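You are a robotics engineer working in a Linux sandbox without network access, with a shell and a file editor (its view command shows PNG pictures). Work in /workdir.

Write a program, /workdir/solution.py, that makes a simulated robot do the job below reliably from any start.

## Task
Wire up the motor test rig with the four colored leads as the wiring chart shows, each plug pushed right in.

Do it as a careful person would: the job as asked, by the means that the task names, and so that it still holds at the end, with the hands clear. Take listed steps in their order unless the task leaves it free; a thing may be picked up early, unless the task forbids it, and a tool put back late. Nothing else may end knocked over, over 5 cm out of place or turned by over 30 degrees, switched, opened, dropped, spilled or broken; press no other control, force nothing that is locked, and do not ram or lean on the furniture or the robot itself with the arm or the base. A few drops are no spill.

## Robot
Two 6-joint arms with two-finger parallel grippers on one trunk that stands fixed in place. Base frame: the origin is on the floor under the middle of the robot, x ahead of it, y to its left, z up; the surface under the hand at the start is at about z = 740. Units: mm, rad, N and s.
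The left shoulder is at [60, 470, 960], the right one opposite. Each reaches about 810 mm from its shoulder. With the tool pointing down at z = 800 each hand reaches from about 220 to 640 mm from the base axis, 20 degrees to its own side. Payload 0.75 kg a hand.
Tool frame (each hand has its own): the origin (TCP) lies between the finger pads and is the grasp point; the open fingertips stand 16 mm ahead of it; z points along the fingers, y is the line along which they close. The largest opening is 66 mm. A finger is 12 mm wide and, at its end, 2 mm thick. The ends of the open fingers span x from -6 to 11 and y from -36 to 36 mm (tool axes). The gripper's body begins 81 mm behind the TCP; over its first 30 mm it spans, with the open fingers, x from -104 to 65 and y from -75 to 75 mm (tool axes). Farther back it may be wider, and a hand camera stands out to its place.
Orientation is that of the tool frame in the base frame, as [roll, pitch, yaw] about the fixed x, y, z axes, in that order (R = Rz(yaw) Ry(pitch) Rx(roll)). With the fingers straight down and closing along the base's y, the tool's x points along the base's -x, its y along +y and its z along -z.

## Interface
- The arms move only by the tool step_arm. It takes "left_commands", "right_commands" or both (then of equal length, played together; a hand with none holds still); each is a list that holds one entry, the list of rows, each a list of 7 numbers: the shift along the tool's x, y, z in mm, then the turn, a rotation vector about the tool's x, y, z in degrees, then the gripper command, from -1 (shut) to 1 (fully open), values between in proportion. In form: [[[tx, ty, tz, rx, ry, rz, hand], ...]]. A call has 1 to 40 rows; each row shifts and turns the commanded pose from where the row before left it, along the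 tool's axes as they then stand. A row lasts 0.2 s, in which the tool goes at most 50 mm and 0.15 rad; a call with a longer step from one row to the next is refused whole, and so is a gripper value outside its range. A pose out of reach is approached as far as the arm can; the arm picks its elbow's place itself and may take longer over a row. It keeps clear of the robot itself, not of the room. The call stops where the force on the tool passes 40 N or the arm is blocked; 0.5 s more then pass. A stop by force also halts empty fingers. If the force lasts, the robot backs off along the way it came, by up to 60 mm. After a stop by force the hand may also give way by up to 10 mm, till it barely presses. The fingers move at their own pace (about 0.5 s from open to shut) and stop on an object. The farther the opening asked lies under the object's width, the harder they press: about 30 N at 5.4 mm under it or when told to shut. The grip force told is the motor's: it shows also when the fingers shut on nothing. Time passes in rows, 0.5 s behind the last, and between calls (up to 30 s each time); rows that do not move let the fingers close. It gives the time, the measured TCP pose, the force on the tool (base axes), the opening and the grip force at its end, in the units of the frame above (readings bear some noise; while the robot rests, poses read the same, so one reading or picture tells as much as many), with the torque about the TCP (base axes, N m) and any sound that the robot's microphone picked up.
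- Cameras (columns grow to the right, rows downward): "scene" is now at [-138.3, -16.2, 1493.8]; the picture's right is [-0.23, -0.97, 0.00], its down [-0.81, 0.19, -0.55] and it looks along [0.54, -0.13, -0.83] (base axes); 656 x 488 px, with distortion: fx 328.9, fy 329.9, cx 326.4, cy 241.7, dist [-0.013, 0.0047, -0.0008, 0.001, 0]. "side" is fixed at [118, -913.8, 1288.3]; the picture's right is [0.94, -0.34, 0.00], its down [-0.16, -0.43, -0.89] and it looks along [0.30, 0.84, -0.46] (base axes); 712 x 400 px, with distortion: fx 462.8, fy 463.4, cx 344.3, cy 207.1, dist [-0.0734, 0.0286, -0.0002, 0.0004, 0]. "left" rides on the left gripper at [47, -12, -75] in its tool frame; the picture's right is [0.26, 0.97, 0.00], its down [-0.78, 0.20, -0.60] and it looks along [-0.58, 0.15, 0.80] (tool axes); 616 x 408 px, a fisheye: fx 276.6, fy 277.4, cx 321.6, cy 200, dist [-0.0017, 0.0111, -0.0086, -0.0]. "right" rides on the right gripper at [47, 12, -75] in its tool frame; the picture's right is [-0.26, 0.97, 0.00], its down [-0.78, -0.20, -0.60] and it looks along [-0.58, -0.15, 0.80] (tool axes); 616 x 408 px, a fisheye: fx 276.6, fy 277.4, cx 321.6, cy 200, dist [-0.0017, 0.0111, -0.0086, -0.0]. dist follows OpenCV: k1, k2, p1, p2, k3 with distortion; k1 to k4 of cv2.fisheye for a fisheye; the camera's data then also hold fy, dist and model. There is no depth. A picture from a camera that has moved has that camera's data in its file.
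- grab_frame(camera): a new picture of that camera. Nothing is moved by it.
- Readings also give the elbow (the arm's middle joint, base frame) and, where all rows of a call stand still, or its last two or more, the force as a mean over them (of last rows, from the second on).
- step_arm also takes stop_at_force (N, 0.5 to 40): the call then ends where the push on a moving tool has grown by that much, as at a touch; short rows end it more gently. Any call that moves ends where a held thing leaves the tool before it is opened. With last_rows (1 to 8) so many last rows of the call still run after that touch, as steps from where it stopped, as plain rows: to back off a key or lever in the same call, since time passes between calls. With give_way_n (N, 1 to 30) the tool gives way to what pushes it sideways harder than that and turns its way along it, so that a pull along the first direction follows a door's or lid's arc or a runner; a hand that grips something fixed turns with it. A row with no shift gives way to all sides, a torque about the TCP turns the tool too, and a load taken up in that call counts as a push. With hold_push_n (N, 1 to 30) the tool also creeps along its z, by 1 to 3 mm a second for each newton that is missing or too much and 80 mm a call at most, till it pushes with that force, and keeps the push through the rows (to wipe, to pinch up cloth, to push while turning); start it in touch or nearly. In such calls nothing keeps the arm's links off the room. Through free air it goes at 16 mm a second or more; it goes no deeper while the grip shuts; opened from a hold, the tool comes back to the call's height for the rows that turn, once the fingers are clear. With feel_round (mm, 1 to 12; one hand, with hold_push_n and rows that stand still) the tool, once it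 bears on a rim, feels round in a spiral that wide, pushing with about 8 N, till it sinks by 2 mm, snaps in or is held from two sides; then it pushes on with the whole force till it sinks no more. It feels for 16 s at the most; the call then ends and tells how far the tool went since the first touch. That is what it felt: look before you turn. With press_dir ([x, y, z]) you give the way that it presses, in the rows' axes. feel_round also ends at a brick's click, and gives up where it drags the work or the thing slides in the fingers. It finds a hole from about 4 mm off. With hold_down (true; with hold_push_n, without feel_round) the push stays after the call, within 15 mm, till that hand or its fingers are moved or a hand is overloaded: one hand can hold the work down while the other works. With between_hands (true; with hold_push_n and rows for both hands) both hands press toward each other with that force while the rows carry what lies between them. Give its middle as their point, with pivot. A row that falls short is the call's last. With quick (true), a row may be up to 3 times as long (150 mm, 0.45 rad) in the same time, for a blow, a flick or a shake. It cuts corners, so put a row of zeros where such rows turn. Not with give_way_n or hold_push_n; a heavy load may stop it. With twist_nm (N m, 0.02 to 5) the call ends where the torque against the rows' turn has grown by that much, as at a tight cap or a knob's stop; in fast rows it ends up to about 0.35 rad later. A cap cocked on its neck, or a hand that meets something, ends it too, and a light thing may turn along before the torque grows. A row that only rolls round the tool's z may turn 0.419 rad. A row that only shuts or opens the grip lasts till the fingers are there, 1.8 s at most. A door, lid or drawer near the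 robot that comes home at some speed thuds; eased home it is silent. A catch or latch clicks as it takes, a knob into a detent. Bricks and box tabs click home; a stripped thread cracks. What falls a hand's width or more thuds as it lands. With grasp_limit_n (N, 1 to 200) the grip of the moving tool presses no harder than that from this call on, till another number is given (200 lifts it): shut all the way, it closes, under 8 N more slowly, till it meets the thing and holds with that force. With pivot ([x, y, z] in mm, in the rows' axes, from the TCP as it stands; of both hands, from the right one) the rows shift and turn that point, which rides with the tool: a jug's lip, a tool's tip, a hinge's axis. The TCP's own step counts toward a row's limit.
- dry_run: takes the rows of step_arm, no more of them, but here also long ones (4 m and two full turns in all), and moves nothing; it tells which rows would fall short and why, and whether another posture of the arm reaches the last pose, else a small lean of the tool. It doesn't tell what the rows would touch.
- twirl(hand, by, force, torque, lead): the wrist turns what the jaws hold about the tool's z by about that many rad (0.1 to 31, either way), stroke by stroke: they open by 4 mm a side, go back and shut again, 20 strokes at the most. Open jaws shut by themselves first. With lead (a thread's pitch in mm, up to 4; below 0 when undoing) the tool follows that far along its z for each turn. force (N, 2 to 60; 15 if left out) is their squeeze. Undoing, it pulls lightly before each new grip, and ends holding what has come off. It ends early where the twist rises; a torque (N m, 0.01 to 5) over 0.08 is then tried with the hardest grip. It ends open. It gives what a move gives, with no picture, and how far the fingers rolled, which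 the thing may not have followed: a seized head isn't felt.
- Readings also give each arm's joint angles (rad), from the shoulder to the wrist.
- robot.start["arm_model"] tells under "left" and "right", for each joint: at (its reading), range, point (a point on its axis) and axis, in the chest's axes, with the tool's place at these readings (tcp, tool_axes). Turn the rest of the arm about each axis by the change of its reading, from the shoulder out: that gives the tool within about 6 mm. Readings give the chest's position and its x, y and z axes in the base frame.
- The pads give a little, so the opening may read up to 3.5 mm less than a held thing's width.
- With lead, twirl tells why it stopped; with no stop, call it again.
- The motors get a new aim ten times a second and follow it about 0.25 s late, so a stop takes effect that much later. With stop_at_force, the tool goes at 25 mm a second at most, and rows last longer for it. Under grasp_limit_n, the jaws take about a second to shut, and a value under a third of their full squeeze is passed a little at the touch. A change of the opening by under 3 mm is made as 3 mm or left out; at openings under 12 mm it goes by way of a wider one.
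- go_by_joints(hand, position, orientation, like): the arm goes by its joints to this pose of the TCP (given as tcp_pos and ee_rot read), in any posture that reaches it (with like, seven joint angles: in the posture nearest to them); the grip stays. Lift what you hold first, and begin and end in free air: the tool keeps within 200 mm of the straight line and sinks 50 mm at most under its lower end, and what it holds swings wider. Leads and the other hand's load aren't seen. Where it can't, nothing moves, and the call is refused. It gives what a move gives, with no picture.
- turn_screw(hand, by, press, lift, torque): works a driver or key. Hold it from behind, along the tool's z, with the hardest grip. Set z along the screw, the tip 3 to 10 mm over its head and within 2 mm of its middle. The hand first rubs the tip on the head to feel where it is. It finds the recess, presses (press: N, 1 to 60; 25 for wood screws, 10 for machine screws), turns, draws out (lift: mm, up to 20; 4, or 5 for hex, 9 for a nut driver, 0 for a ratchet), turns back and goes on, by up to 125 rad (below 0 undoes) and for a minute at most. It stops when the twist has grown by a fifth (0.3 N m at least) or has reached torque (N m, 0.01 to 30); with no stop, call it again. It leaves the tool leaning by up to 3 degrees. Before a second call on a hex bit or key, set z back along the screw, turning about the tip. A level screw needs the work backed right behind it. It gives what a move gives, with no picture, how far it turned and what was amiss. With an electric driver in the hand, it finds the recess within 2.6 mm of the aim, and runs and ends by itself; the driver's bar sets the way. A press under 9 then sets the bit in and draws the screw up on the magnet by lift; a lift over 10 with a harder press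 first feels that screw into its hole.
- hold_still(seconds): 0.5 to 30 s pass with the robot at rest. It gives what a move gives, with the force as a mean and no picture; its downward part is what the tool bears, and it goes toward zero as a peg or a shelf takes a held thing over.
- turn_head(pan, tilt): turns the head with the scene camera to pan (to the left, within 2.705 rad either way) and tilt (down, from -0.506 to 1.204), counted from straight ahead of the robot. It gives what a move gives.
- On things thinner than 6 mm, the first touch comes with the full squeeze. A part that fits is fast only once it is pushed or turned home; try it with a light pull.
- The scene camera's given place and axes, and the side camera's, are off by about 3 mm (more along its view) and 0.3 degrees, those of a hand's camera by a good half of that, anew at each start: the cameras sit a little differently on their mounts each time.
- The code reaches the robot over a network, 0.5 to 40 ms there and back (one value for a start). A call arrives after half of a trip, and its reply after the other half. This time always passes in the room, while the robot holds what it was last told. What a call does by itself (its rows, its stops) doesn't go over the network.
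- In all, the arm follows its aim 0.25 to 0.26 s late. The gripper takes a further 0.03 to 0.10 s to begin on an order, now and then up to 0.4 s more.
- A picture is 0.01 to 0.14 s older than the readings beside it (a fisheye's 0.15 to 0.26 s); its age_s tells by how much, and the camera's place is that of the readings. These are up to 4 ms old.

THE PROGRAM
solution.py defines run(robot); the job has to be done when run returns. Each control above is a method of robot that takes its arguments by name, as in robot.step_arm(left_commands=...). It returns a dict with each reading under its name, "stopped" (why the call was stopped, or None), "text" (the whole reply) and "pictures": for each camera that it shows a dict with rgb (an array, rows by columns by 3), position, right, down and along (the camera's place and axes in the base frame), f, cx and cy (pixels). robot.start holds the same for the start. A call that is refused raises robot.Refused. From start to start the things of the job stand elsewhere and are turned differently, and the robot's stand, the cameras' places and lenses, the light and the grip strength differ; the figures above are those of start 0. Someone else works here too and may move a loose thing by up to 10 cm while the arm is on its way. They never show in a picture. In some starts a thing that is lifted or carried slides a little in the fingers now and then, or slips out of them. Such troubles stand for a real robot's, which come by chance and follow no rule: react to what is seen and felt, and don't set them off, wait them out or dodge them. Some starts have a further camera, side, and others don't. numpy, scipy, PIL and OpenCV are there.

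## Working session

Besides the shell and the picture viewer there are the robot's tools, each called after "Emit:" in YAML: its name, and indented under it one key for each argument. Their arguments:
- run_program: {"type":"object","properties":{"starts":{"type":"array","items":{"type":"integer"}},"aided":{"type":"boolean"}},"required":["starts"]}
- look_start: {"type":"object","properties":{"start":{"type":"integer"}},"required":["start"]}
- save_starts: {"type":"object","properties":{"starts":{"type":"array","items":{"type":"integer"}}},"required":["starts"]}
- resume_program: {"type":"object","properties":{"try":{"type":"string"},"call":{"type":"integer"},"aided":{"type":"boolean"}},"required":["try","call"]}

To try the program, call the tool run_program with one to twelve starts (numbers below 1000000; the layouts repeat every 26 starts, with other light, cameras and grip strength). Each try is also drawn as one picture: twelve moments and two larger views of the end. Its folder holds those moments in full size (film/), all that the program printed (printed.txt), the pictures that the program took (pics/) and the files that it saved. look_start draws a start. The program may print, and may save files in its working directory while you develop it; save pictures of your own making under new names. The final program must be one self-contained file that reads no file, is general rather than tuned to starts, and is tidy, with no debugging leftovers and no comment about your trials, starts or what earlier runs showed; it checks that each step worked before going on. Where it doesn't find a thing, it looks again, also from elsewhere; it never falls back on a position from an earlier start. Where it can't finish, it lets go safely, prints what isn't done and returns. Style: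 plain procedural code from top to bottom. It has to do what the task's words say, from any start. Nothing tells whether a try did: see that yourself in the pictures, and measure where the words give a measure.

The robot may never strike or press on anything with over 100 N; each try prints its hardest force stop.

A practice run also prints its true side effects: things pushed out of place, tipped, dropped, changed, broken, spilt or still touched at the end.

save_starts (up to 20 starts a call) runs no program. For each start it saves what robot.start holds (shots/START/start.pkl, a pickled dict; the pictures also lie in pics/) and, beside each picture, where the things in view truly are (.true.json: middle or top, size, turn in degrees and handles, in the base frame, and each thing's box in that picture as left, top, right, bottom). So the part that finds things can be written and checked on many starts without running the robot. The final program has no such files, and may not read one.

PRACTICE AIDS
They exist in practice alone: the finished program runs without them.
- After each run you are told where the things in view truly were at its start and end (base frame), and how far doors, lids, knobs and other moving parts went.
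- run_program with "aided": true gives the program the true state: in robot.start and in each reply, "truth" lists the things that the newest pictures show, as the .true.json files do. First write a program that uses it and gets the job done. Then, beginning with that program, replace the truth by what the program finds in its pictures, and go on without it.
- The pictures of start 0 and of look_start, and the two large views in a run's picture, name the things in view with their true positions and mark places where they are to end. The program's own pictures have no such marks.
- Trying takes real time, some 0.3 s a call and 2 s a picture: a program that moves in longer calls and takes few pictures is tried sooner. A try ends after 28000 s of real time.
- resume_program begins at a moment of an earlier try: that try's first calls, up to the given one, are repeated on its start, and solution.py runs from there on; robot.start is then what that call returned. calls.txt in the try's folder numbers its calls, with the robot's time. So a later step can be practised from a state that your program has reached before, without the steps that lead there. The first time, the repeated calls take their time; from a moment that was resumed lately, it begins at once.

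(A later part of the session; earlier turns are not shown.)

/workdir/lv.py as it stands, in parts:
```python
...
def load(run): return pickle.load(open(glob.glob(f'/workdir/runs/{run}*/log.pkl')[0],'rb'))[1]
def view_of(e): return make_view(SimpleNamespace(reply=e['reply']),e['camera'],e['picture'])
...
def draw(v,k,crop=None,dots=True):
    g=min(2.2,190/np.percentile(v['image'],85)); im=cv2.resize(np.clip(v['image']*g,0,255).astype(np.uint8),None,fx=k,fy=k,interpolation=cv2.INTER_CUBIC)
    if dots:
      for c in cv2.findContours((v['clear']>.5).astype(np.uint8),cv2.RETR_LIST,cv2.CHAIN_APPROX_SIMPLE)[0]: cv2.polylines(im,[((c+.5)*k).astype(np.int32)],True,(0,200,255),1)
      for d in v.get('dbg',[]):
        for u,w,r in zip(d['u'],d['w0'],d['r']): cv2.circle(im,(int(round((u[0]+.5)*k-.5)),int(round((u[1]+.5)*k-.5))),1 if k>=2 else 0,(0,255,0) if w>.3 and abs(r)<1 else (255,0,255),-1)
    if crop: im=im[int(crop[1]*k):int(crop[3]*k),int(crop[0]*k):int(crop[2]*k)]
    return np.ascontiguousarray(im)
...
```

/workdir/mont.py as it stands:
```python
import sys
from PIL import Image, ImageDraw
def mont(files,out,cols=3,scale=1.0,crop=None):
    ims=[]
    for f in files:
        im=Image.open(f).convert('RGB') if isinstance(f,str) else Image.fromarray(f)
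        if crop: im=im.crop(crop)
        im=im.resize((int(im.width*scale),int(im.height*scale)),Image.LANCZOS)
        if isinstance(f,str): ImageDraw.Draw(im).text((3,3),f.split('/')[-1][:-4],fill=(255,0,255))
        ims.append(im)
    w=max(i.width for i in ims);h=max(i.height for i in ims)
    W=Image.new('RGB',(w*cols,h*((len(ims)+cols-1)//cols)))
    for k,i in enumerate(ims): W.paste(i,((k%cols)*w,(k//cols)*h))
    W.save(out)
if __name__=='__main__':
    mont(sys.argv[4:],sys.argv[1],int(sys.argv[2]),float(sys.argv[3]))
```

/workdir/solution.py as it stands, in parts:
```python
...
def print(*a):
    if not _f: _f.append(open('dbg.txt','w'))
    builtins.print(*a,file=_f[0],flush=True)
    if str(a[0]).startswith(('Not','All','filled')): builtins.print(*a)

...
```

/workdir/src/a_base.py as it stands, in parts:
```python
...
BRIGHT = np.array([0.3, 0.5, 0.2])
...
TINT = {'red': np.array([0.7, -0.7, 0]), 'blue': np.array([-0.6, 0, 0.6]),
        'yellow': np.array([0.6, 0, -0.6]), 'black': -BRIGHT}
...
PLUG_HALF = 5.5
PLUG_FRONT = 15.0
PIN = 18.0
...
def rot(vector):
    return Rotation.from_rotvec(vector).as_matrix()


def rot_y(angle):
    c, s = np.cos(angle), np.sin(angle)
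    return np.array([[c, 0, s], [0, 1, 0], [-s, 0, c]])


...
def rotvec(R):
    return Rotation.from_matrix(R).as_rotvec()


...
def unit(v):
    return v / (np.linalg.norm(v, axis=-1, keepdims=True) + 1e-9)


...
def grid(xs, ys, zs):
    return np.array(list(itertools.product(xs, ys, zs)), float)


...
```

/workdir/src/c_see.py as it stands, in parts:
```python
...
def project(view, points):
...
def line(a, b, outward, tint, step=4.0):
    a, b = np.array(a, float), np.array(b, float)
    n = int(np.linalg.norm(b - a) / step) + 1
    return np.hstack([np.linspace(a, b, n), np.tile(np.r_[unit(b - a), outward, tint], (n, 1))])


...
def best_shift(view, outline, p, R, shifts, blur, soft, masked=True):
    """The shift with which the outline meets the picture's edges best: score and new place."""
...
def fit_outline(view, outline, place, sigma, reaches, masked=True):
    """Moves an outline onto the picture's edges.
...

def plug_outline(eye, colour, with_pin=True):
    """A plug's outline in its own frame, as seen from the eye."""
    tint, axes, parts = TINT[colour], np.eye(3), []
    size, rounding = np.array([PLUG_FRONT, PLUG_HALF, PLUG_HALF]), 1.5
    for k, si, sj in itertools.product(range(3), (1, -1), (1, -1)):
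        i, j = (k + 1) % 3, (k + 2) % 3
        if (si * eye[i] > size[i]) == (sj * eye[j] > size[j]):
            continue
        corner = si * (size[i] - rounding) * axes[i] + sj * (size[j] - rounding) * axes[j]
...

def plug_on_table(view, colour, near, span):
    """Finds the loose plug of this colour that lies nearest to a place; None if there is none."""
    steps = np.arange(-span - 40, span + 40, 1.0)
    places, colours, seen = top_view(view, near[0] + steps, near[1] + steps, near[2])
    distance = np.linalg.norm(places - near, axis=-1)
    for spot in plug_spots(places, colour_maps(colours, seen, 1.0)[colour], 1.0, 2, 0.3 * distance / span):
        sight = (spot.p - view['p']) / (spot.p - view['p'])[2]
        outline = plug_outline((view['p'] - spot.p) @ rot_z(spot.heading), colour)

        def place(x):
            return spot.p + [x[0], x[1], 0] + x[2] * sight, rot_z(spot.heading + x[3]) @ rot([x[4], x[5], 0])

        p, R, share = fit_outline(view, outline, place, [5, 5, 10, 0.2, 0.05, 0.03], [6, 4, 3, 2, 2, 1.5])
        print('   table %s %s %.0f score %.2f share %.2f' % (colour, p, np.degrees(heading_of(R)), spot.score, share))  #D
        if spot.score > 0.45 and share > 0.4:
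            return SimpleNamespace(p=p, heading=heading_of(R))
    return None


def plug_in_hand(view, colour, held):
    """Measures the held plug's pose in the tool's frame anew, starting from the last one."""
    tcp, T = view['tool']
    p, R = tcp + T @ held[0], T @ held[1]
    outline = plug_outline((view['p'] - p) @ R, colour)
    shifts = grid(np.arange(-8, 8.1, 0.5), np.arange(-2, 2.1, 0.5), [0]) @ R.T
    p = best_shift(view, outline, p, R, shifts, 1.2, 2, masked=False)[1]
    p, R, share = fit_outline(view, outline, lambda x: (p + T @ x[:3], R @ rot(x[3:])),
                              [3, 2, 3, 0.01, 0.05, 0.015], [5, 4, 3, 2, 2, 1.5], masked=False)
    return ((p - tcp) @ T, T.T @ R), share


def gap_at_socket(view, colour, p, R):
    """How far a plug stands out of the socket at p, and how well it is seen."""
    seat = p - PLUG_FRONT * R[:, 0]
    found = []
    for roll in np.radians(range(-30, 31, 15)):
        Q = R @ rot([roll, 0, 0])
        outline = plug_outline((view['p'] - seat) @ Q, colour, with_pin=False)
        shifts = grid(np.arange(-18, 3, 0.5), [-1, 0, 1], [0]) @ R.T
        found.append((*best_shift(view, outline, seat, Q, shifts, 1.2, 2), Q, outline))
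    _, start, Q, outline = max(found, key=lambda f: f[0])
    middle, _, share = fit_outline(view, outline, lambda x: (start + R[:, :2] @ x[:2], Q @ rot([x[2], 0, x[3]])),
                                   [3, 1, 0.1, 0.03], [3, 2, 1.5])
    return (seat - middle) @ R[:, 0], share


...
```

View /workdir/v/b.png

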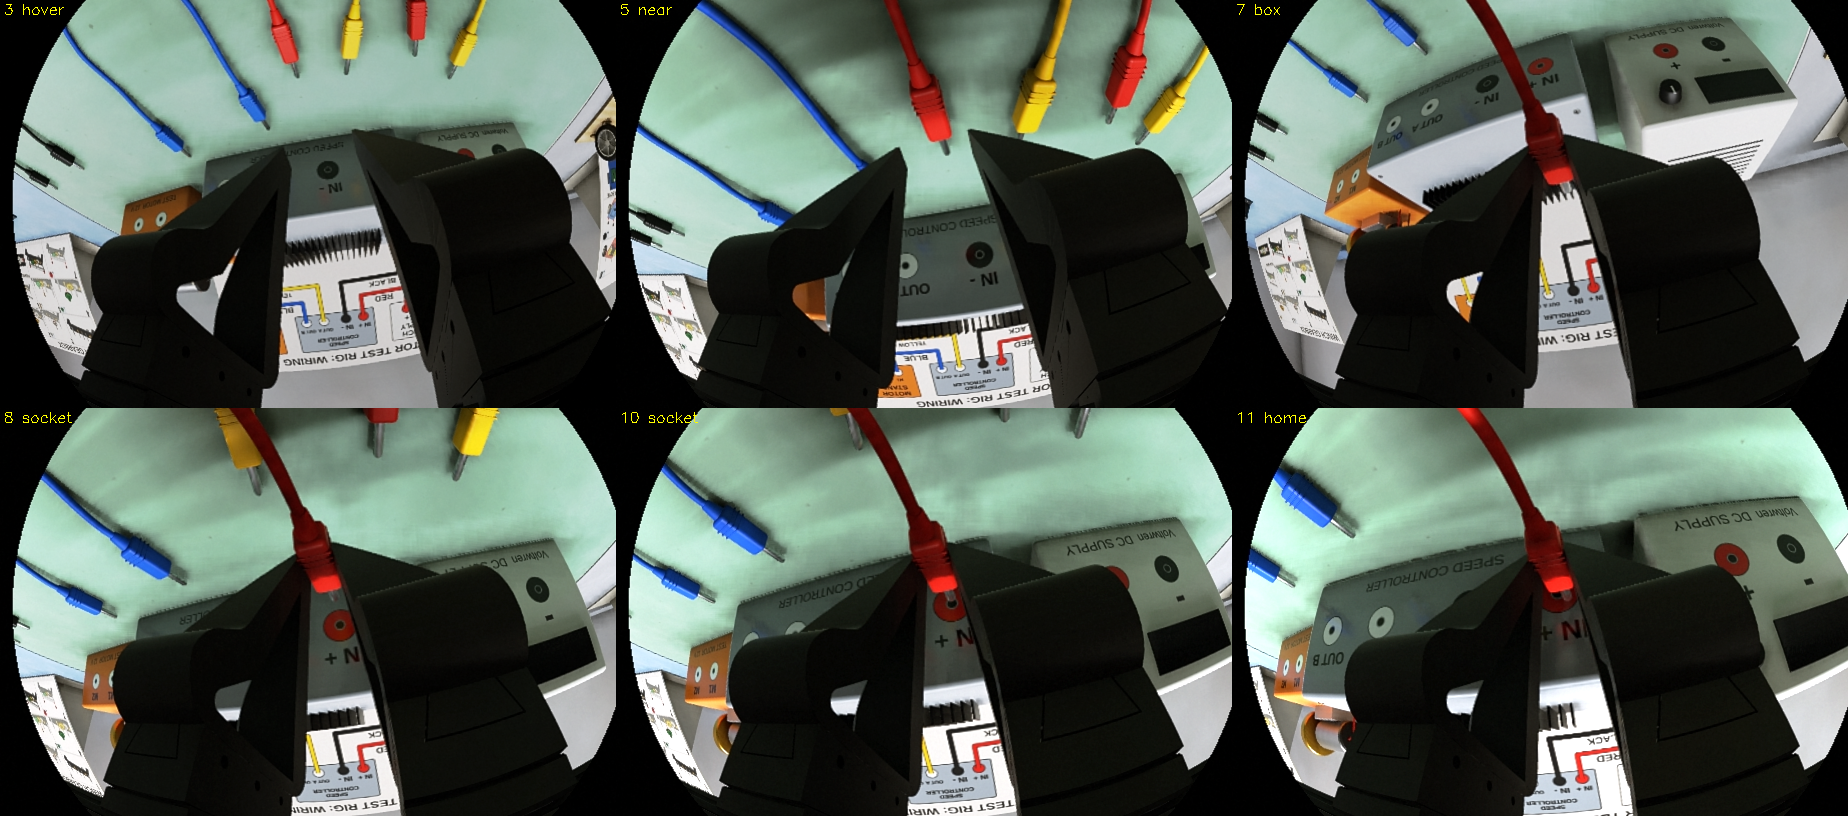

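View /workdir/v/a.png

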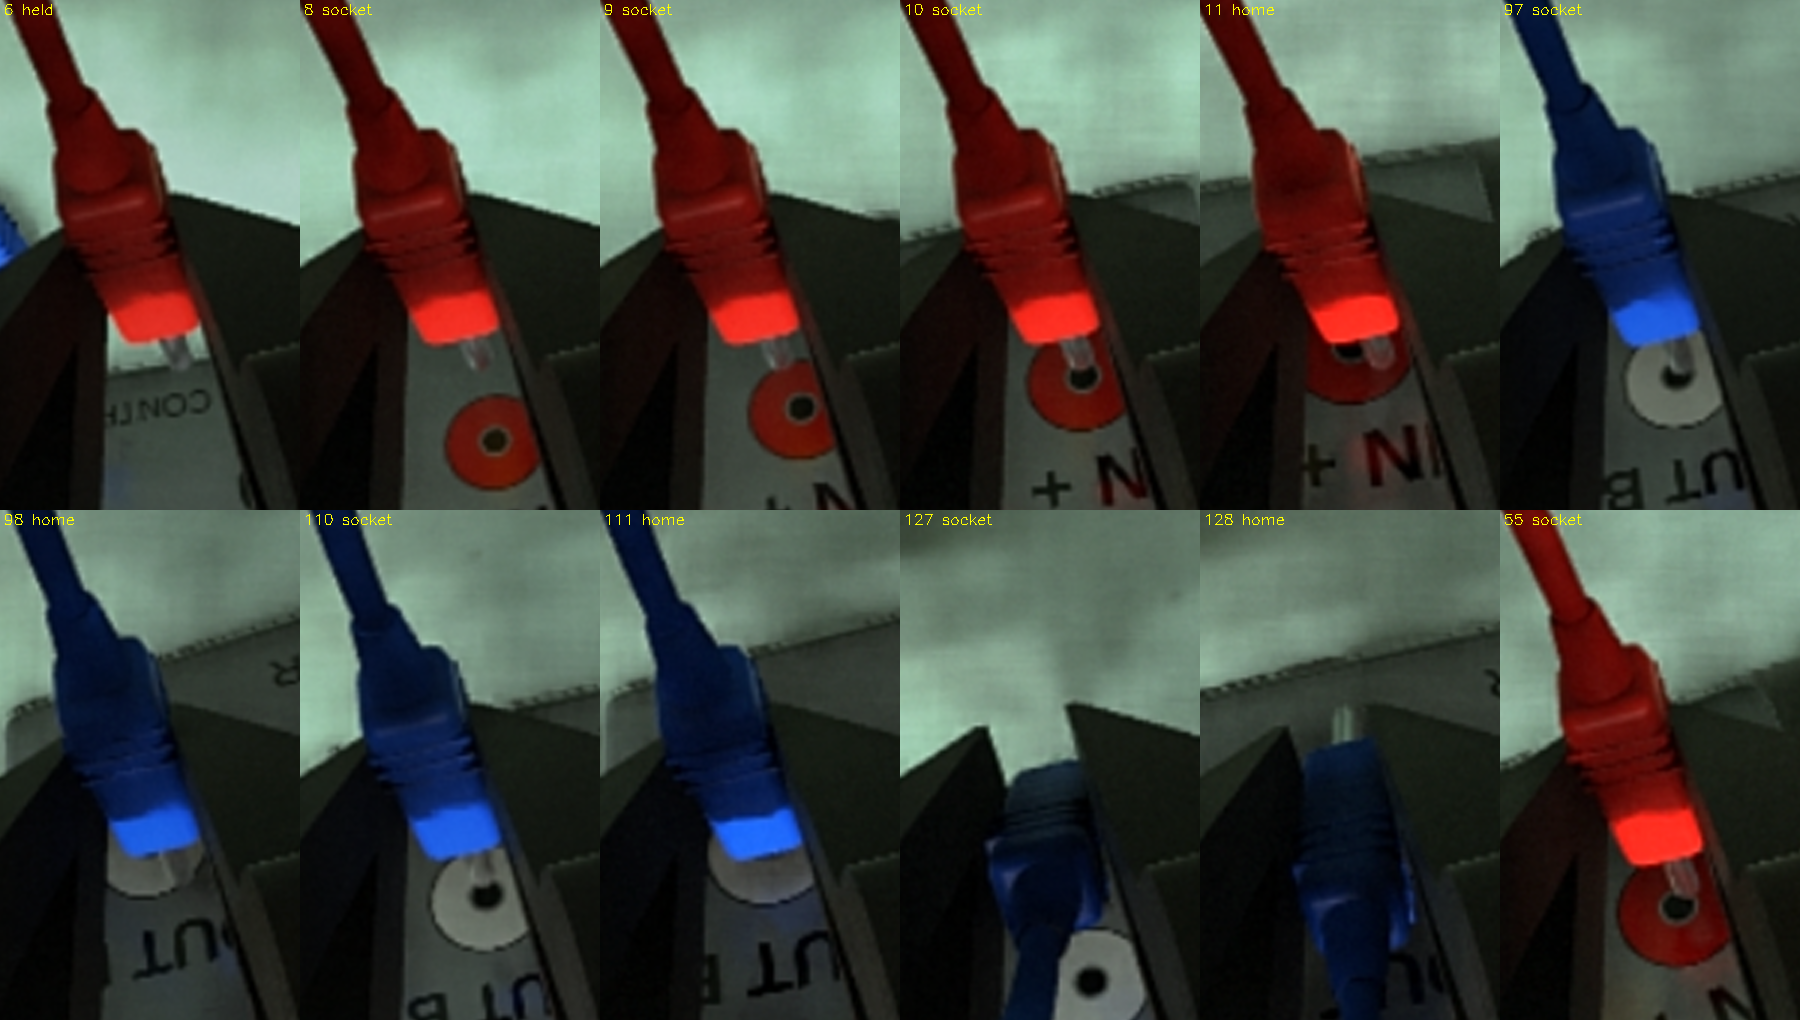

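```bash
cd /workdir && grep -n "== " runs/018_start0/dbg.txt | head -20; awk '/== blue/{n++} n==1||n==2' runs/018_start0/dbg.txt | grep -v "table\|plan" | cut -c1-150; head -5 runs/018_start0/calls.txt | cut -c1-200; ls runs; ls runs/018_start0
```

```text
5:== red 6
44:== red 97
62:== red 149
80:== red 199
129:== red 294
134:== red 305
213:== blue 456
252:== blue 532
293:== blue 613
303:== blue 645
337:== blue 723
348:== blue 762
356:== yellow 790
362:== yellow 806
369:== yellow 827
375:== yellow 844
381:== yellow 861
387:== yellow 879
393:== black 896
398:== black 902
== blue 456
 spots blue [(array([ 458., -116.]), 10, 1.15), (array([ 472., -204.]), 10, 1.13), (array([ 486., -212.]), -10, 0.39)]
   down [0.7 0.5 0.5] -4.0 [-7.8 -6.9  9.1] 2.7
   grip 9.9 30.4 [1.7 2.1 0.6]
   held [ 2.1 -0.  19.1] [-2.1 -1.8 22.3] [0. 0. 0.] 0.55
   box ('controller', 'OUT B') [-3.3 -6.9 -6.9] [0.5 1.1 1.2] 0.89
   socket moved [ 5.2 -3.8  0.8] 0.79 tip [-29.2  -2.   38.4] 0.46 error [-35.2   2.3  -4.5]
   socket moved [-0.1  0.5  1.2] 0.73 tip [-30.2  -2.2  39.6] 0.57 error [-14.7   0.   -1. ]
   socket moved [-0.   0.1  0.1] 0.67 tip [-30.3  -2.6  40.2] 0.59 error [-7.3  0.6 -0.9]
     rest [-4.4 -4.4  2. ] [-2.5  0.9  0.2]
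     in -0.5 [-0.6  0.8 -0.2] [ 0.3  0.2 -0.9]
     in 2.0 [2.2 0.7 0.3] [-0.2 -0.5 -0.6]
     in 4.5 [ 4.9  2.6 -0.4] [ 0.8  1.  -0.3]
     in 7.0 [ 7.   0.5 -0. ] [ 0.8  0.4 -1.1]
     in 9.5 [7.7 0.6 0.1] [-3.  -1.5  0.6]
     push 9 7.7 [-5.8 -2.6  1.9] 9.9
     push 12 7.8 [-8.8 -3.4  3. ] 9.9
     push 14 7.8 [-10.6  -4.    3. ] 9.9
     push 16 7.8 [-12.4  -3.5   3.6] 9.9
     push 18 7.8 [-12.5  -3.6   3.6] 9.9
     push 19 7.8 [-14.6  -3.6   2.2] 9.9
     push 20 10.2 [-13.7  -3.1   1.1] 9.9
     push 21 12.6 [-12.1  -1.6  -0. ] 9.9
     push 22 15.6 [-11.   -1.7  -1.7] 9.9
     push 23 18.7 [-11.1  -2.7  -1.5] 9.9
     push 24 21.3 [-10.9  -2.6  -1.2] 9.9
     push 25 23.0 [-11.9  -3.2  -1.1] 9.9
     push 26 26.2 [-11.1  -3.2  -1.7] 9.9
     push 27 28.7 [-11.3  -3.1  -1.2] 9.9
   check ('controller', 'OUT B') [  7.6 -11.7 -14.1] 0.27 gap 16.0 0.19
 box controller [540.1 -95.  740. ] 2 0.91
== blue 532
 spots blue [(array([ 470., -202.]), 10, 1.17), (array([ 512., -162.]), -10, 1.13), (array([ 522., -174.]), -30, 0.37)]
   down [0.1 0.3 0.9] -2.0 [-3.8 -2.   6.9] 2.7
   grip 9.9 30.0 [ 0.6 -0.2  0.5]
   held [ 0.7 -0.  19.6] [-1.  -0.9 21.6] [-0.   0.4  0.1] 0.44
   box ('controller', 'OUT B') [-2.7 -5.9 -6. ] [1.1 0.5 1.3] 0.92
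   socket moved [ 3.6 -4.7  1.7] 0.81 tip [-30.6  -1.9  37.5] 0.49 error [-31.4   2.8  -3.1]
   socket moved [0.2 0.6 0.3] 0.61 tip [-31.4  -1.3  36. ] 0.51 error [-17.1   0.5   1.3]
   socket moved [ 0.  -0.3  0.3] 0.65 tip [-30.6  -1.6  36.5] 0.53 error [-8.1  0.2 -1.3]
     rest [-5.8 -3.7  1.3] [-3.5 -0.1 -0.4]
     in -0.5 [-0.5  0.3  0.5] [ 0.  -0.2  0.2]
     in 2.0 [ 2.3  0.1 -0.2] [ 0.2 -0.1  0. ]
     in 4.5 [4.3 0.2 0.4] [ 0.  -0.3  0.3]
     in 7.0 [ 5.3  0.9 -0.1] [-4.  -1.2  1.2]
     in 9.5 [ 5.3  2.9 -1.9] [-7.4 -1.9  1.9]
   socket moved [-0.   0.4  0.7] 0.56 tip [-31.4  -2.   37.8] 0.51 error [ 1.8  2.8 -0.8]
   socket moved [ 0.  -0.7 -0. ] 0.71 tip [-31.6  -2.2  38.8] 0.56 error [-7.4  0.5 -1.2]
     rest [-5.3 -3.9  1.1] [-2.8 -0.2  0.1]
     in -0.5 [-0.9 -0.9 -0.4] [ 0.  -0.1  0.8]
     in 2.0 [2.1 0.9 0.1] [-0.4  0.2  0.9]
     in 4.5 [ 2.9  0.2 -1.5] [-1.5  0.2  0.1]
     in 7.0 [ 5.1 -0.1 -2.7] [-1.4 -0.3 -0.8]
     in 9.5 [ 6.6 -0.4 -3.2] [-2.6  0.3 -0.6]
     push 9 8.7 [-4.3 -0.1  1. ] 9.9
     push 12 9.7 [-4.9 -0.2  1.5] 9.9
     push 14 13.2 [-3.4 -0.4 -0.1] 9.9
     push 16 14.4 [-8.6 -1.8  1.2] 9.9
     push 18 14.4 [-9.6 -1.8  0.4] 9.9
     push 19 14.7 [-13.9  -3.6   2.3] 9.9
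     push 20 15.7 [-11.2  -1.5   0.3] 9.9
     push 21 18.5 [-12.2  -2.9   0.1] 9.9
     push 22 20.4 [-11.9  -2.7  -0.9] 9.9
     push 23 23.6 [-11.9  -3.6  -1.5] 9.9
     push 24 25.4 [-11.2  -3.1  -2.9] 9.9
     push 25 28.4 [-11.8  -3.8  -2.2] 9.9
   check ('controller', 'OUT B') [ -2.1 -15.8   8. ] 0.56 gap 0.7 0.08
 box controller [ 549.  -101.5  740. ] 6 0.91
1 2.6 s step_arm
2 4.0 s step_arm
3 5.2 s turn_head
4 6.2 s hold_still
5 6.3 s grab_frame
003_start0
004_start0
005_start0
005_start13
005_start18
005_start19
005_start2
005_start21
005_start23
005_start3
005_start7
005_start9
006_start0
007_start13
007_start19
007_start2
007_start7
008_start19
009_start0
010_start0
011_start0
012_start0
013_start0
014_start0
015_start0
016_start0
017_start0
018_start0
calls.txt
dbg.txt
film
film.png
log.pkl
pics
printed.txt
solution.py
```

```bash
cd /workdir && cat > /tmp/z.py <<'E'
import sys; sys.path.insert(0,'/workdir')
from lv import *
L=load('018')
ims=[]
for i in (6,9,93,96):
    v=view_of(L[i]); im=(np.clip(v['image']/255*1.5,0,1)**.6*255).astype(np.uint8)
    ims.append(cv2.resize(im[85:205,285:350],None,fx=7,fy=7,interpolation=cv2.INTER_CUBIC))
mont(ims,'/workdir/v/a.png',4)
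E
python /tmp/z.py
```

```text
(no output)
```

View /workdir/v/a.png

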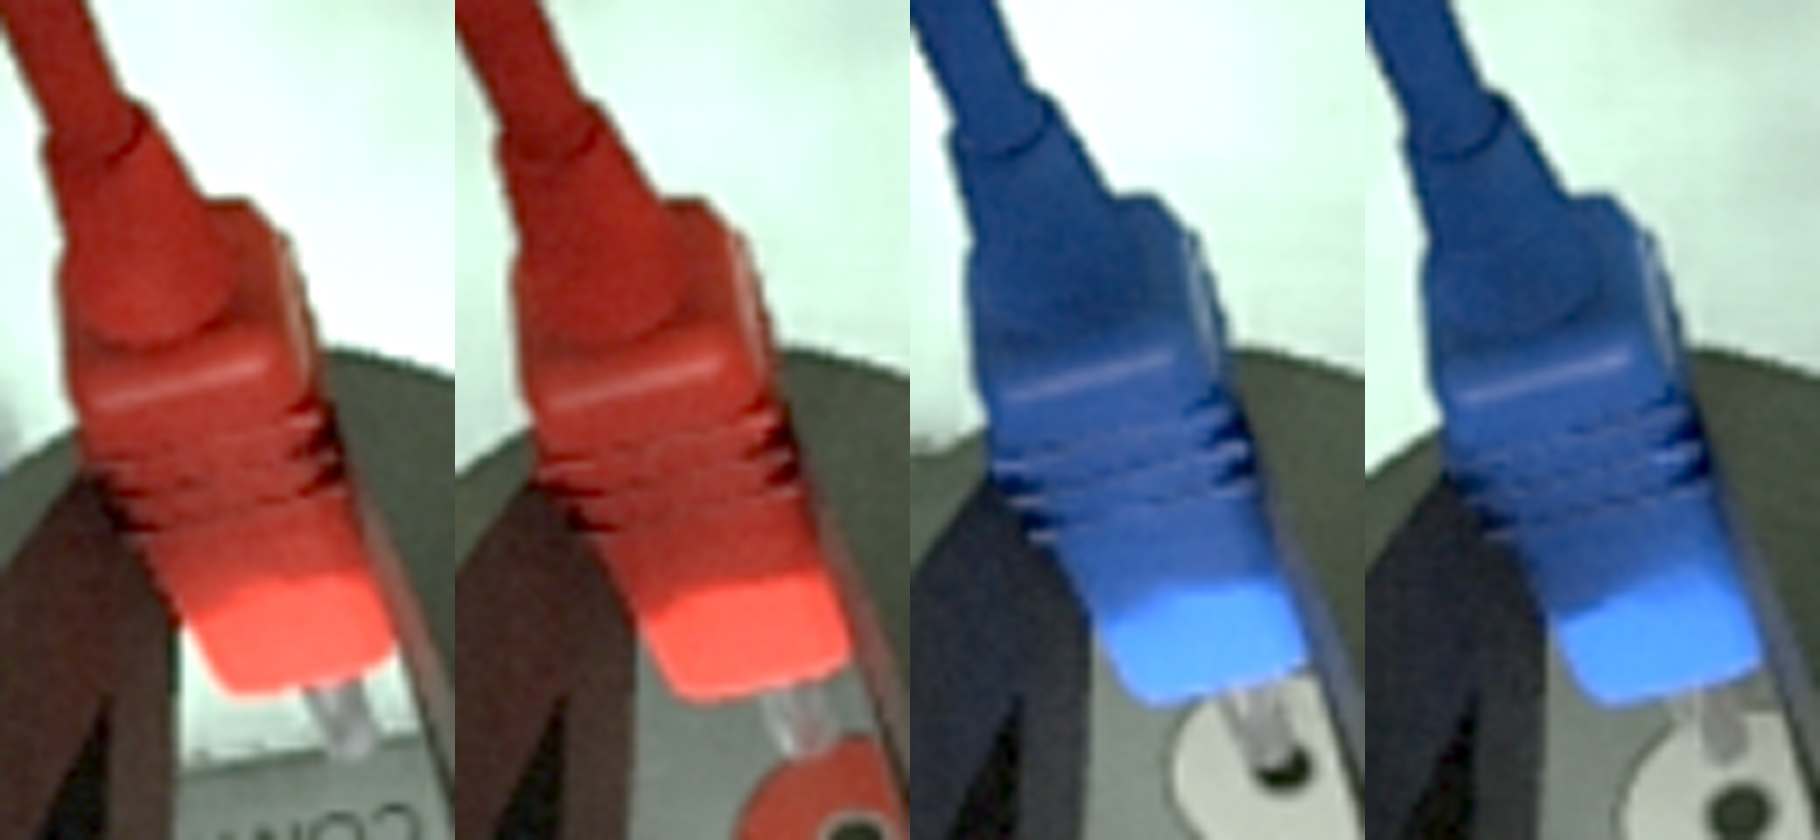

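```bash
cd /workdir && cat > /tmp/e.py <<'E'
import sys; sys.path.insert(0,'/workdir')
from lv import *
import lv
lv.print=lambda *a:None
np.set_printoptions(precision=2)
def seg(a,b,o,t,n): return np.hstack([np.linspace(a,b,n),np.tile(np.r_[unit(b-a),o,t],(n,1))])
def outline(eye,colour,sh):
    front,rear,r,c0,c1,end,pr,half=sh
    tint,axes,parts,g=TINT[colour],np.eye(3),[],[]
    def add(a,n): parts.append(a); g.extend([n]*len(a))
    def edge(k,corner,a,b,n,name):
        c=np.array(corner,float); sg=np.sign(c); c=c-r*sg
        out=unit(np.cross(axes[k],eye-c)); out*=np.sign(out@(sg*[.2 if k==1 and 0 else 1,1,1])); e=c+r*out
        add(seg(e+a*axes[k],e+b*axes[k],out,tint,n),name)
    s=np.sign(eye[1])
    edge(0,[0,-s*half,half],2,12.5,10,'far'); 
    edge(0,[0,s*half,half],2,12.5,10,'near')
    edge(1,[front,0,half],-3,3,10,'front')
    edge(1,[-rear,0,-half],s*2,s*3.5,3,'rearbottom')
    edge(2,[-rear,-s*half,0],-1,3,5,'rearfar')
    edge(0,[0,s*half,-half],-12.5,-10,4,'nearbottom')
    aside,ahead=unit(np.cross(axes[0],eye)),axes[0]
    for out in(aside,-aside):
        add(seg(-20*ahead+c0*out,-25*ahead+c1*out,out,tint,6),'cone'); add(seg(26*ahead+pr*out,30*ahead+pr*out,out,-BRIGHT,4),'pin')
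    e=(end-pr)*ahead; onward=unit(np.cross(aside,eye-e)); onward*=np.sign(onward[0])
    for a in np.linspace(-.7,.7,5):
        out=onward*np.cos(a)+aside*np.sin(a); add([np.r_[e+pr*out,aside*np.cos(a)-onward*np.sin(a),out,-BRIGHT]],'tip')
    return np.vstack(parts),np.array(g)
sh=np.array([15,14.3,1.3,3.26,2.55,33,1.95,5.2])
L=load('018'); ims=[]
for i,e in enumerate(L):
    if e['tag'][0]!='held' or i>110: continue
    v=view_of(e); c=e['tag'][1]; held=e['tag'][2]; tcp,T=v['tool']
    R=T@held[1]; p=tcp+T@held[0]; p=p+(v['p']-p)*.055
    E,g=outline((v['p']-p)@R,c,sh)
    p=best_shift(v,E,p,R,grid(np.arange(-8,8.1,.5),np.arange(-2,2.1,.5),[0])@R.T,1.2,2,masked=False)[1]
    p,R2,s=fit_outline(v,E,lambda x:(p+T@x[:3],R@rot(x[3:])),[4,2,4,.01,.05,.015],[4,3,2,2,1.5],masked=False)
    d=v['dbg'][-1]; q=(p-tcp)@T
    print(i,c,q,'below %.1f'%(tcp-p)[2],np.degrees(rotvec(R.T@R2)),round(s,2),{k:round(float(np.mean(d['r'][g==k])),1) for k in dict.fromkeys(g.tolist())})
    ims.append(draw(v,6,(285,85,350,205)))
mont(ims[:8],'/workdir/v/a.png',4)
E
python /tmp/e.py
```

```text
6 red [ 2.23 -1.29 15.75] below 15.2 [0.02 0.39 0.09] 0.78 {'far': 0.0, 'near': 0.0, 'front': 0.0, 'rearbottom': -2.0, 'rearfar': -1.0, 'nearbottom': -1.3, 'cone': 0.0, 'pin': 0.5, 'tip': -1.5}
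19 red [ 0.9  -2.3  18.53] below 16.4 [-0.01  0.41 -0.11] 0.51 {'far': -0.5, 'near': 0.4, 'front': 0.0, 'rearbottom': 0.1, 'rearfar': -1.5, 'nearbottom': -0.8, 'cone': 0.1, 'pin': 0.1, 'tip': -0.2}
31 red [ 2.07 -1.49 16.  ] below 15.4 [-0.03  1.3   0.68] 0.74 {'far': 0.3, 'near': -0.3, 'front': -0.0, 'rearbottom': -0.4, 'rearfar': -0.8, 'nearbottom': -1.3, 'cone': 0.5, 'pin': -0.1, 'tip': 0.0}
43 red [ 0.73 -0.81 16.63] below 15.3 [0.02 0.42 0.05] 0.72 {'far': 0.0, 'near': 0.0, 'front': 0.0, 'rearbottom': -1.7, 'rearfar': -0.7, 'nearbottom': -1.3, 'cone': 0.0, 'pin': 1.1, 'tip': -1.4}
66 red [ 1.44 -0.65 16.27] below 15.3 [ 0.03 -0.73 -0.16] 0.76 {'far': 0.0, 'near': 0.1, 'front': -0.0, 'rearbottom': -1.6, 'rearfar': -1.0, 'nearbottom': -1.4, 'cone': 0.0, 'pin': 0.0, 'tip': -0.1}
93 blue [ 0.95 -1.14 16.9 ] below 15.6 [0.03 0.79 0.11] 0.72 {'far': -0.0, 'near': 0.1, 'front': 0.0, 'rearbottom': -1.5, 'rearfar': -1.3, 'nearbottom': -1.5, 'cone': 0.0, 'pin': -0.2, 'tip': -1.5}
104 blue [ 0.25 -0.06 16.94] below 15.4 [ 0.02 -0.45 -0.14] 0.57 {'far': 0.3, 'near': 0.1, 'front': -0.0, 'rearbottom': -2.6, 'rearfar': -1.3, 'nearbottom': -1.4, 'cone': 0.3, 'pin': 0.7, 'tip': -0.2}
```

View /workdir/v/a.png

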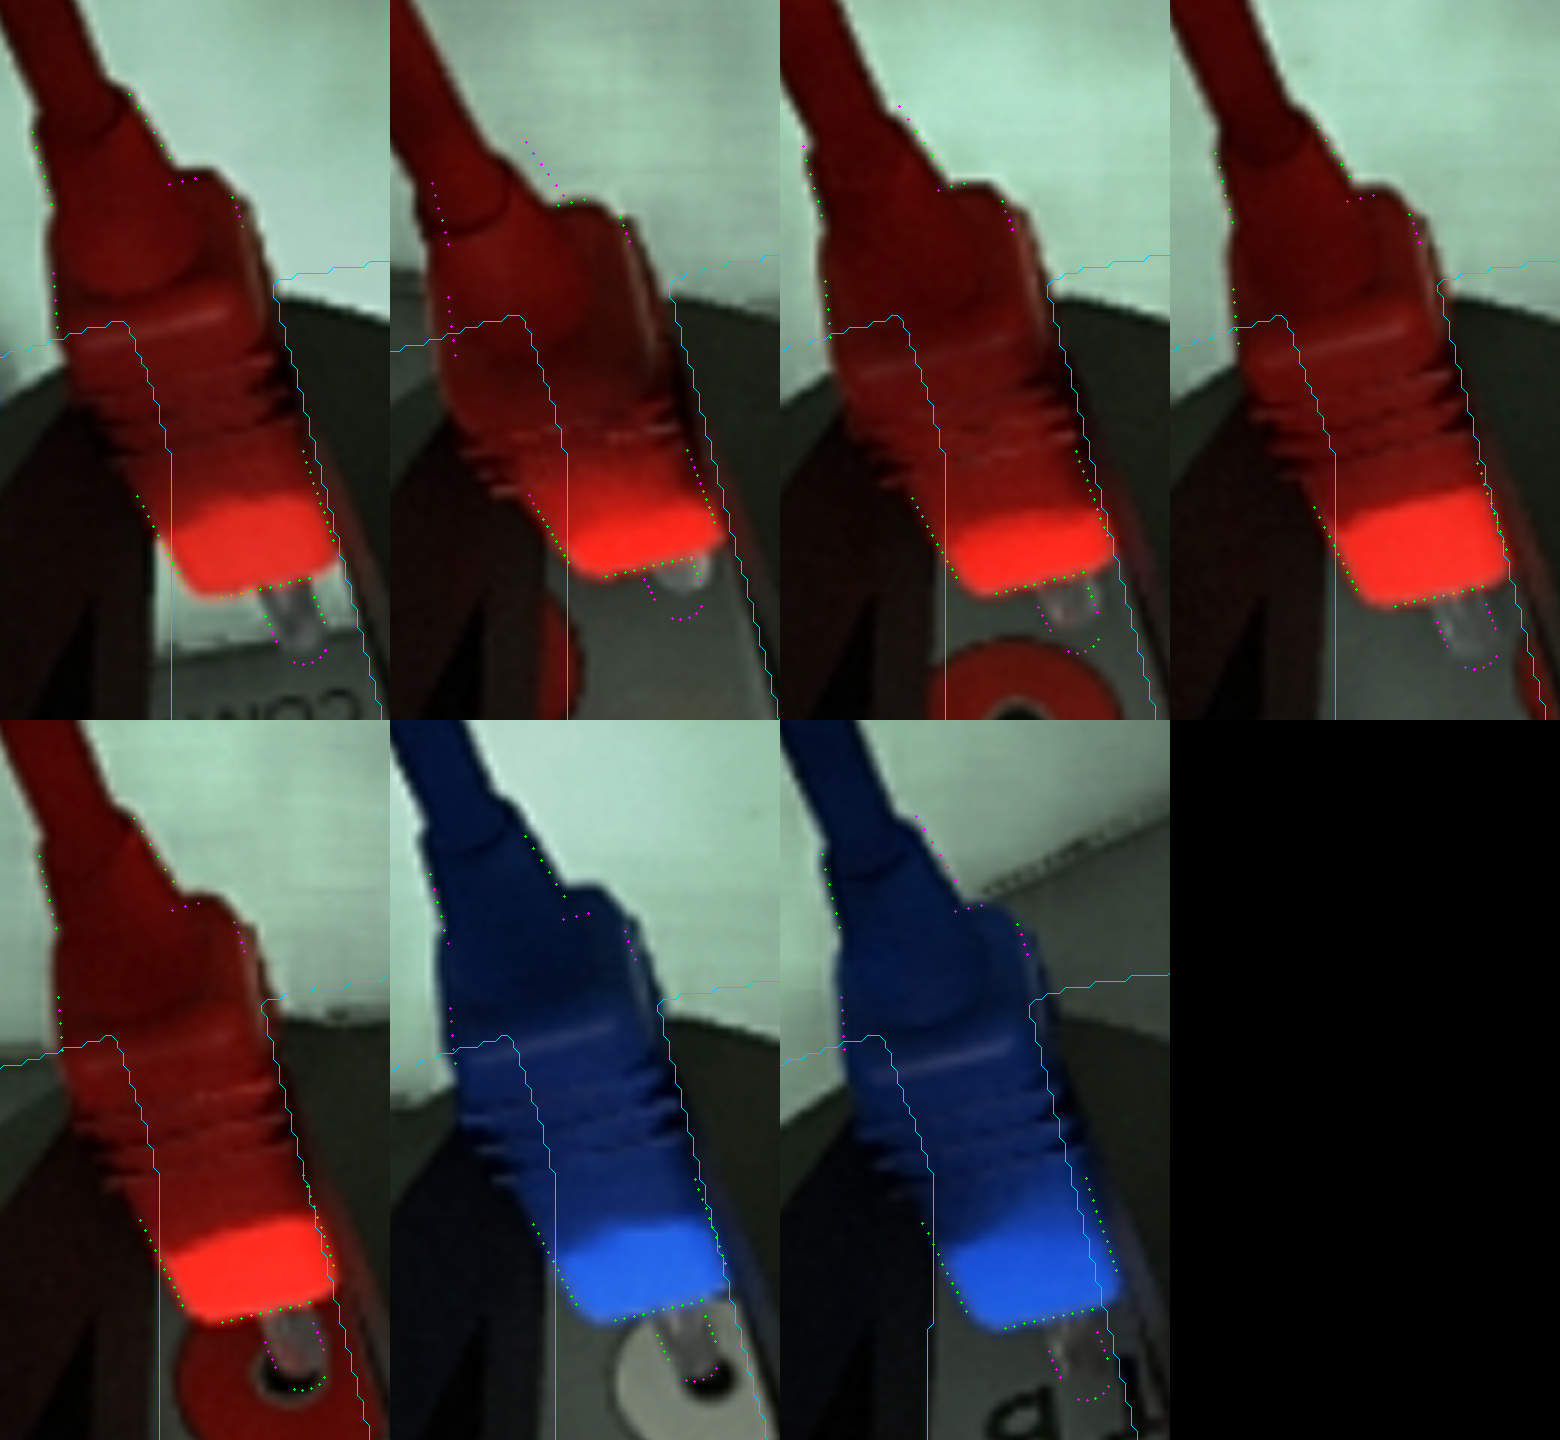

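```bash
cd /workdir && python - <<'E'
import re
s=open('src/c_see.py').read()
a=s.index('def plug_outline'); b=s.index('def plug_on_table')
s=s[:a]+'''def plug_outline(eye, colour, held=False, with_pin=True):
    """A plug's outline in its own frame, as seen from an eye above it."""
    tint, axes, rounding = TINT[colour], np.eye(3), 1.4
    core = np.array([PLUG_FRONT, 5.3, 5.3]) - rounding

    def edge(axis, signs, start, end):
        corner = core * signs
        out = unit(np.cross(axes[axis], eye - corner))
        out *= np.sign(out @ signs)
        middle = corner + rounding * out
        return line(middle + start * axes[axis], middle + end * axes[axis], out, tint, 0.9)

    near = 1 if eye[1] > 0 else -1
    low = -1 if abs(eye[1]) > PLUG_HALF else 1
    parts = [edge(0, (0, -near, 1), 1, 12.5), edge(0, (0, near, 1 if held else low), 1, 12.5),
             edge(1, (1, 0, -1 if eye[0] > PLUG_FRONT else 1), -3.3, 3.3)]
    if eye[0] < -PLUG_FRONT:
        parts += [edge(2, (-1, -near, 0), -1, 3), edge(0, (0, near, low), -13, -10)]
    if held and eye[0] < -PLUG_FRONT:
        parts += [edge(1, (-1, 0, -1), 2 * near, 3.9 * near)] * 2
    aside, ahead = unit(np.cross(axes[0], eye)), axes[0]
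    for out in (aside, -aside):
        parts.append(line(-20 * ahead + 3.3 * out, -25 * ahead + 2.6 * out, out, tint, 1))
    if with_pin:
        hidden = 4 * max(25 - eye[0], 1) / np.hypot(eye[1], eye[2])
        for out in (aside, -aside):
            parts.append(line(min(17 + hidden, 27) * ahead + 1.95 * out, 30 * ahead + 1.95 * out, out, -BRIGHT, 1))
        end = (PLUG_FRONT + PIN - 1.9) * ahead
        onward = unit(np.cross(aside, eye - end))
        onward *= np.sign(onward[0])
        for a in np.linspace(-0.7, 0.7, 7):
            out = onward * np.cos(a) + aside * np.sin(a)
            parts.append([np.r_[end + 1.9 * out, aside * np.cos(a) - onward * np.sin(a), out, -BRIGHT]])
    return np.vstack(parts)


'''+s[b:]
a=s.index('def plug_in_hand'); b=s.index('def gap_at_socket')
s=s[:a]+'''def plug_in_hand(view, colour, held, with_pin=False):
    """Measures the held plug's pose in the tool's frame anew, starting from the last one."""
    tcp, T = view['tool']
    last, found = tcp + T @ held[0], []
    for pitch in np.radians(range(-16, 17, 2)):
        R = T @ held[1] @ rot_y(pitch)
        outline = plug_outline((view['p'] - last) @ R, colour, True, with_pin)
        shifts = grid(np.arange(-7, 7.1, 0.5), np.arange(-2, 2.1, 0.5), [0]) @ R.T
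        score, p = best_shift(view, outline, last, R, shifts, 1.0, 2, masked=False)
        found.append((score - 0.3 * abs(pitch), p, R, outline))
    _, p, R, outline = max(found, key=lambda f: f[0])
    p, R, share = fit_outline(view, outline, lambda x: (p + T @ x[:3], R @ rot(x[3:])),
                              [2, 2, 2, 0.02, 0.03, 0.015], [3, 2, 2, 1.5], masked=False)
    return ((p - tcp) @ T, T.T @ R), share


'''+s[b:]
open('src/c_see.py','w').write(s)
E
cat > /tmp/e.py <<'E'
import sys; sys.path.insert(0,'/workdir')
from lv import *
import lv
lv.print=lambda *a:None
np.set_printoptions(precision=1)
L=load('018'); ims=[]
for i,e in enumerate(L):
    if i>112: break
    if e['tag'][0]=='held':
        v=view_of(e); c=e['tag'][1]; held=e['tag'][2]; tcp,T=v['tool']
        p=tcp+T@held[0]; p=p+(v['p']-p)*.055; held=((p-tcp)@T,held[1]); h0=held
    elif e['tag'][0] in('socket','home'): v=view_of(e)
    else: continue
    h,s=plug_in_hand(v,c,held,e['tag'][0]=='held'); tcp,T=v['tool']
    tip=h[0]+33*h[1][:,0]
    print(i,c,h[0],np.degrees(rotvec(h0[1].T@h[1])),round(s,2),'tip',tip,project(v,tcp+T@tip))
    if e['tag'][0]=='held': held=h; ims.append(draw(v,6,(285,85,350,205)))
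mont(ims[:8],'/workdir/v/a.png',4)
E
python /tmp/e.py
```

```text
6 red [ 3.  -1.3 15.6] [ 0.3  3.9 -0.5] 0.79 tip [-25.5  -1.7  32.1] [334.  187.8]
8 red [ 2.6 -1.  16.6] [ 0.2  4.  -0.6] 0.8 tip [-25.9  -1.4  33.1] [333.6 187.1]
9 red [ 2.4 -0.9 16.4] [ 0.3  4.  -0.5] 0.79 tip [-26.1  -1.2  33. ] [333.7 187.2]
10 red [ 2.2 -0.9 16.6] [ 0.2  3.9 -0.5] 0.79 tip [-26.4  -1.2  33.1] [333.6 187. ]
11 red [ 2.3 -0.9 16.2] [ 0.3  4.1 -0.3] 0.79 tip [-26.1  -1.1  32.9] [333.9 187.1]
19 red [ 0.7 -1.8 16.6] [ 0.1 -2.  -0.1] 0.3 tip [-27.9  -2.   33.1] [335.3 190.3]
21 red [ 1.3 -0.9 16.5] [0.  3.6 1.2] 0.92 tip [-25.5  -0.3  35.8] [334.4 182.7]
22 red [ 1.8 -0.8 16.7] [0.2 3.1 0.1] 0.64 tip [-25.1  -0.8  35.7] [333.7 183.4]
23 red [ 1.6 -1.1 16.3] [0.1 3.8 1.2] 0.93 tip [-25.1  -0.5  35.7] [334.4 182.6]
31 red [ 1.  -1.2 16.4] [-0.  -2.   0.1] 0.47 tip [-29.   -1.4  30.1] [335.5 196. ]
33 red [ 1.2 -1.  16.8] [-0.   0.6  0.2] 0.61 tip [-28.2  -1.2  31.8] [334.8 191.4]
34 red [ 0.8 -1.2 17.1] [-0.2  1.7  1.4] 0.92 tip [-28.3  -0.7  32.7] [335.4 190.4]
35 red [ 1.4 -1.1 17. ] [-0.1  1.9  1.3] 0.92 tip [-27.6  -0.6  32.7] [335.5 190.3]
43 red [ 1.4 -0.8 16.3] [ 0.1  4.9 -0.8] 0.69 tip [-26.8  -1.4  33.4] [333.9 188.2]
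45 red [ 1.3 -0.7 17.4] [ 0.1  5.1 -0.7] 0.8 tip [-26.8  -1.3  34.6] [333.7 187. ]
46 red [ 1.  -0.8 17.3] [ 0.1  5.  -0.7] 0.8 tip [-27.2  -1.3  34.4] [333.7 187.1]
47 red [ 1.6 -0.7 17. ] [ 0.2  5.1 -0.7] 0.8 tip [-26.6  -1.2  34.2] [333.8 187.1]
48 red [ 1.2 -0.7 16.8] [ 0.1  5.  -0.6] 0.84 tip [-27.   -1.2  34. ] [333.9 187.2]
49 red [ 1.3 -0.5 17.2] [ 0.1  5.3 -0.5] 0.8 tip [-26.8  -1.   34.5] [333.8 186.9]
50 red [ 1.1 -0.6 17. ] [ 0.1  5.1 -0.5] 0.8 tip [-27.   -1.1  34.2] [333.9 187.1]
51 red [ 1.5 -0.5 17.2] [ 0.1  5.2 -0.4] 0.8 tip [-26.6  -0.9  34.5] [333.8 186.6]
52 red [ 1.5 -0.7 16.9] [ 0.2  4.9 -0.7] 0.8 tip [-26.7  -1.3  34. ] [333.7 187.3]
53 red [ 1.  -0.6 17.3] [ 0.1  1.4 -0.2] 0.8 tip [-28.2  -0.9  32.6] [334.8 191.2]
54 red [ 0.9 -0.5 16.6] [ 0.2 -0.8 -0.5] 0.79 tip [-28.9  -1.   30.8] [335.4 194.6]
55 red [ 1.1 -0.7 17. ] [ 0.   1.2 -0.3] 0.8 tip [-28.2  -1.1  32.2] [334.9 191.4]
66 red [ 1.7 -0.7 16.2] [ 0.1 -1.4 -0.2] 0.77 tip [-28.2  -0.8  30.2] [335.6 194.3]
68 red [ 1.2 -0.5 16.8] [ 0.2 -1.2  0.2] 0.92 tip [-28.6  -0.5  30.9] [336.1 193.8]
69 red [ 1.1 -0.5 17. ] [ 0.2 -1.   0.2] 0.9 tip [-28.7  -0.4  31.2] [336.  193.7]
70 red [ 1.1 -0.9 16.9] [ 0.2 -0.9  0.2] 0.84 tip [-28.7  -0.9  31.1] [336.  193.6]
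71 red [ 1.  -0.3 16.6] [ 0.2 -0.9  0.3] 0.9 tip [-28.8  -0.3  30.9] [336.1 193.7]
72 red [ 0.9 -0.8 16.9] [ 0.1 -1.   0.4] 0.89 tip [-28.9  -0.6  31.1] [336.1 193.7]
73 red [ 1.1 -0.7 16.8] [ 0.2 -1.3 -0.1] 0.9 tip [-28.7  -0.8  30.8] [335.9 194.1]
74 red [ 1.1 -0.6 16.5] [ 0.2 -1.5 -0.1] 0.9 tip [-28.8  -0.7  30.4] [335.9 194.5]
75 red [ 1.4 -0.7 16.4] [ 0.2 -1.3 -0. ] 0.89 tip [-28.5  -0.8  30.4] [336.  194.4]
76 red [ 1.3 -0.8 16.5] [ 0.1 -1.4  0.1] 0.9 tip [-28.6  -0.8  30.5] [336.1 194.3]
77 red [ 1.3 -0.7 16.3] [ 0.2 -1.5  0.1] 0.9 tip [-28.7  -0.6  30.2] [336.1 194.4]
78 red [ 1.2 -0.6 16.3] [ 0.1 -1.3  0.2] 0.85 tip [-28.7  -0.5  30.3] [336.1 194.4]
79 red [ 1.3 -0.9 16.4] [ 0.1 -1.3  0.2] 0.89 tip [-28.6  -0.9  30.4] [336.  194.4]
80 red [ 1.2 -0.7 16.5] [ 0.1 -1.3  0.1] 0.89 tip [-28.7  -0.7  30.5] [336.1 194.3]
81 red [ 1.2 -0.6 16.3] [ 0.2 -1.4  0.1] 0.85 tip [-28.7  -0.6  30.2] [336.  194.4]
82 red [ 1.6 -0.8 16. ] [ 0.2 -1.4  0.2] 0.89 tip [-28.3  -0.7  30. ] [336.1 194.4]
83 red [ 1.3 -0.4 16.2] [ 0.2 -1.5  0.1] 0.89 tip [-28.6  -0.5  30.2] [336.1 194.5]
84 red [ 1.4 -0.8 16.3] [ 0.2 -1.6  0.1] 0.9 tip [-28.5  -0.8  30.2] [336.1 194.4]
85 red [ 1.4 -0.9 16.1] [ 0.2 -2.1 -0.3] 0.89 tip [-28.6  -1.1  29.7] [335.8 195.1]
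93 blue [ 1.9 -0.6 15. ] [ 0.  -1.9  0.4] 0.55 tip [-28.2  -0.4  28.7] [337.7 195.8]
95 blue [ 2.2 -0.3 15.5] [0.2 0.6 0. ] 0.62 tip [-27.2  -0.2  30.5] [336.5 192.6]
96 blue [ 1.8 -0.5 15.9] [ 0.2 -2.   0.1] 0.77 tip [-28.2  -0.4  29.6] [336.  194.6]
97 blue [ 1.8 -0.6 16.2] [ 0.1 -1.7  0.5] 0.83 tip [-28.1  -0.4  30. ] [336.4 194.2]
98 blue [ 1.9 -0.7 16.1] [ 0.2 -1.8  0.2] 0.87 tip [-28.1  -0.6  29.9] [336.2 194.5]
104 blue [ 0.3  0.2 16.1] [ 0.   2.3 -0.1] 0.59 tip [-28.7   0.1  31.7] [336.4 192.6]
106 blue [ 1.1 -0.5 15.5] [-0.   2.1 -0. ] 0.79 tip [-28.1  -0.5  31. ] [336.6 192.8]
107 blue [ 1.4 -0.2 15.2] [-0.1  2.1  0.2] 0.65 tip [-27.7  -0.1  30.7] [336.8 192.7]
108 blue [ 1.5 -0.5 15.2] [-0.   2.2  0.1] 0.69 tip [-27.6  -0.4  30.8] [336.8 192.7]
109 blue [ 1.4 -0.4 15. ] [ 0.   2.2 -0.1] 0.75 tip [-27.6  -0.4  30.6] [336.7 192.8]
110 blue [ 1.5 -0.2 14.8] [-0.   1.9  0. ] 0.75 tip [-27.7  -0.2  30.3] [336.7 193. ]
111 blue [ 1.4 -0.9 16.1] [0.1 2.7 0.1] 0.7 tip [-27.6  -0.9  32. ] [335.6 191. ]
```

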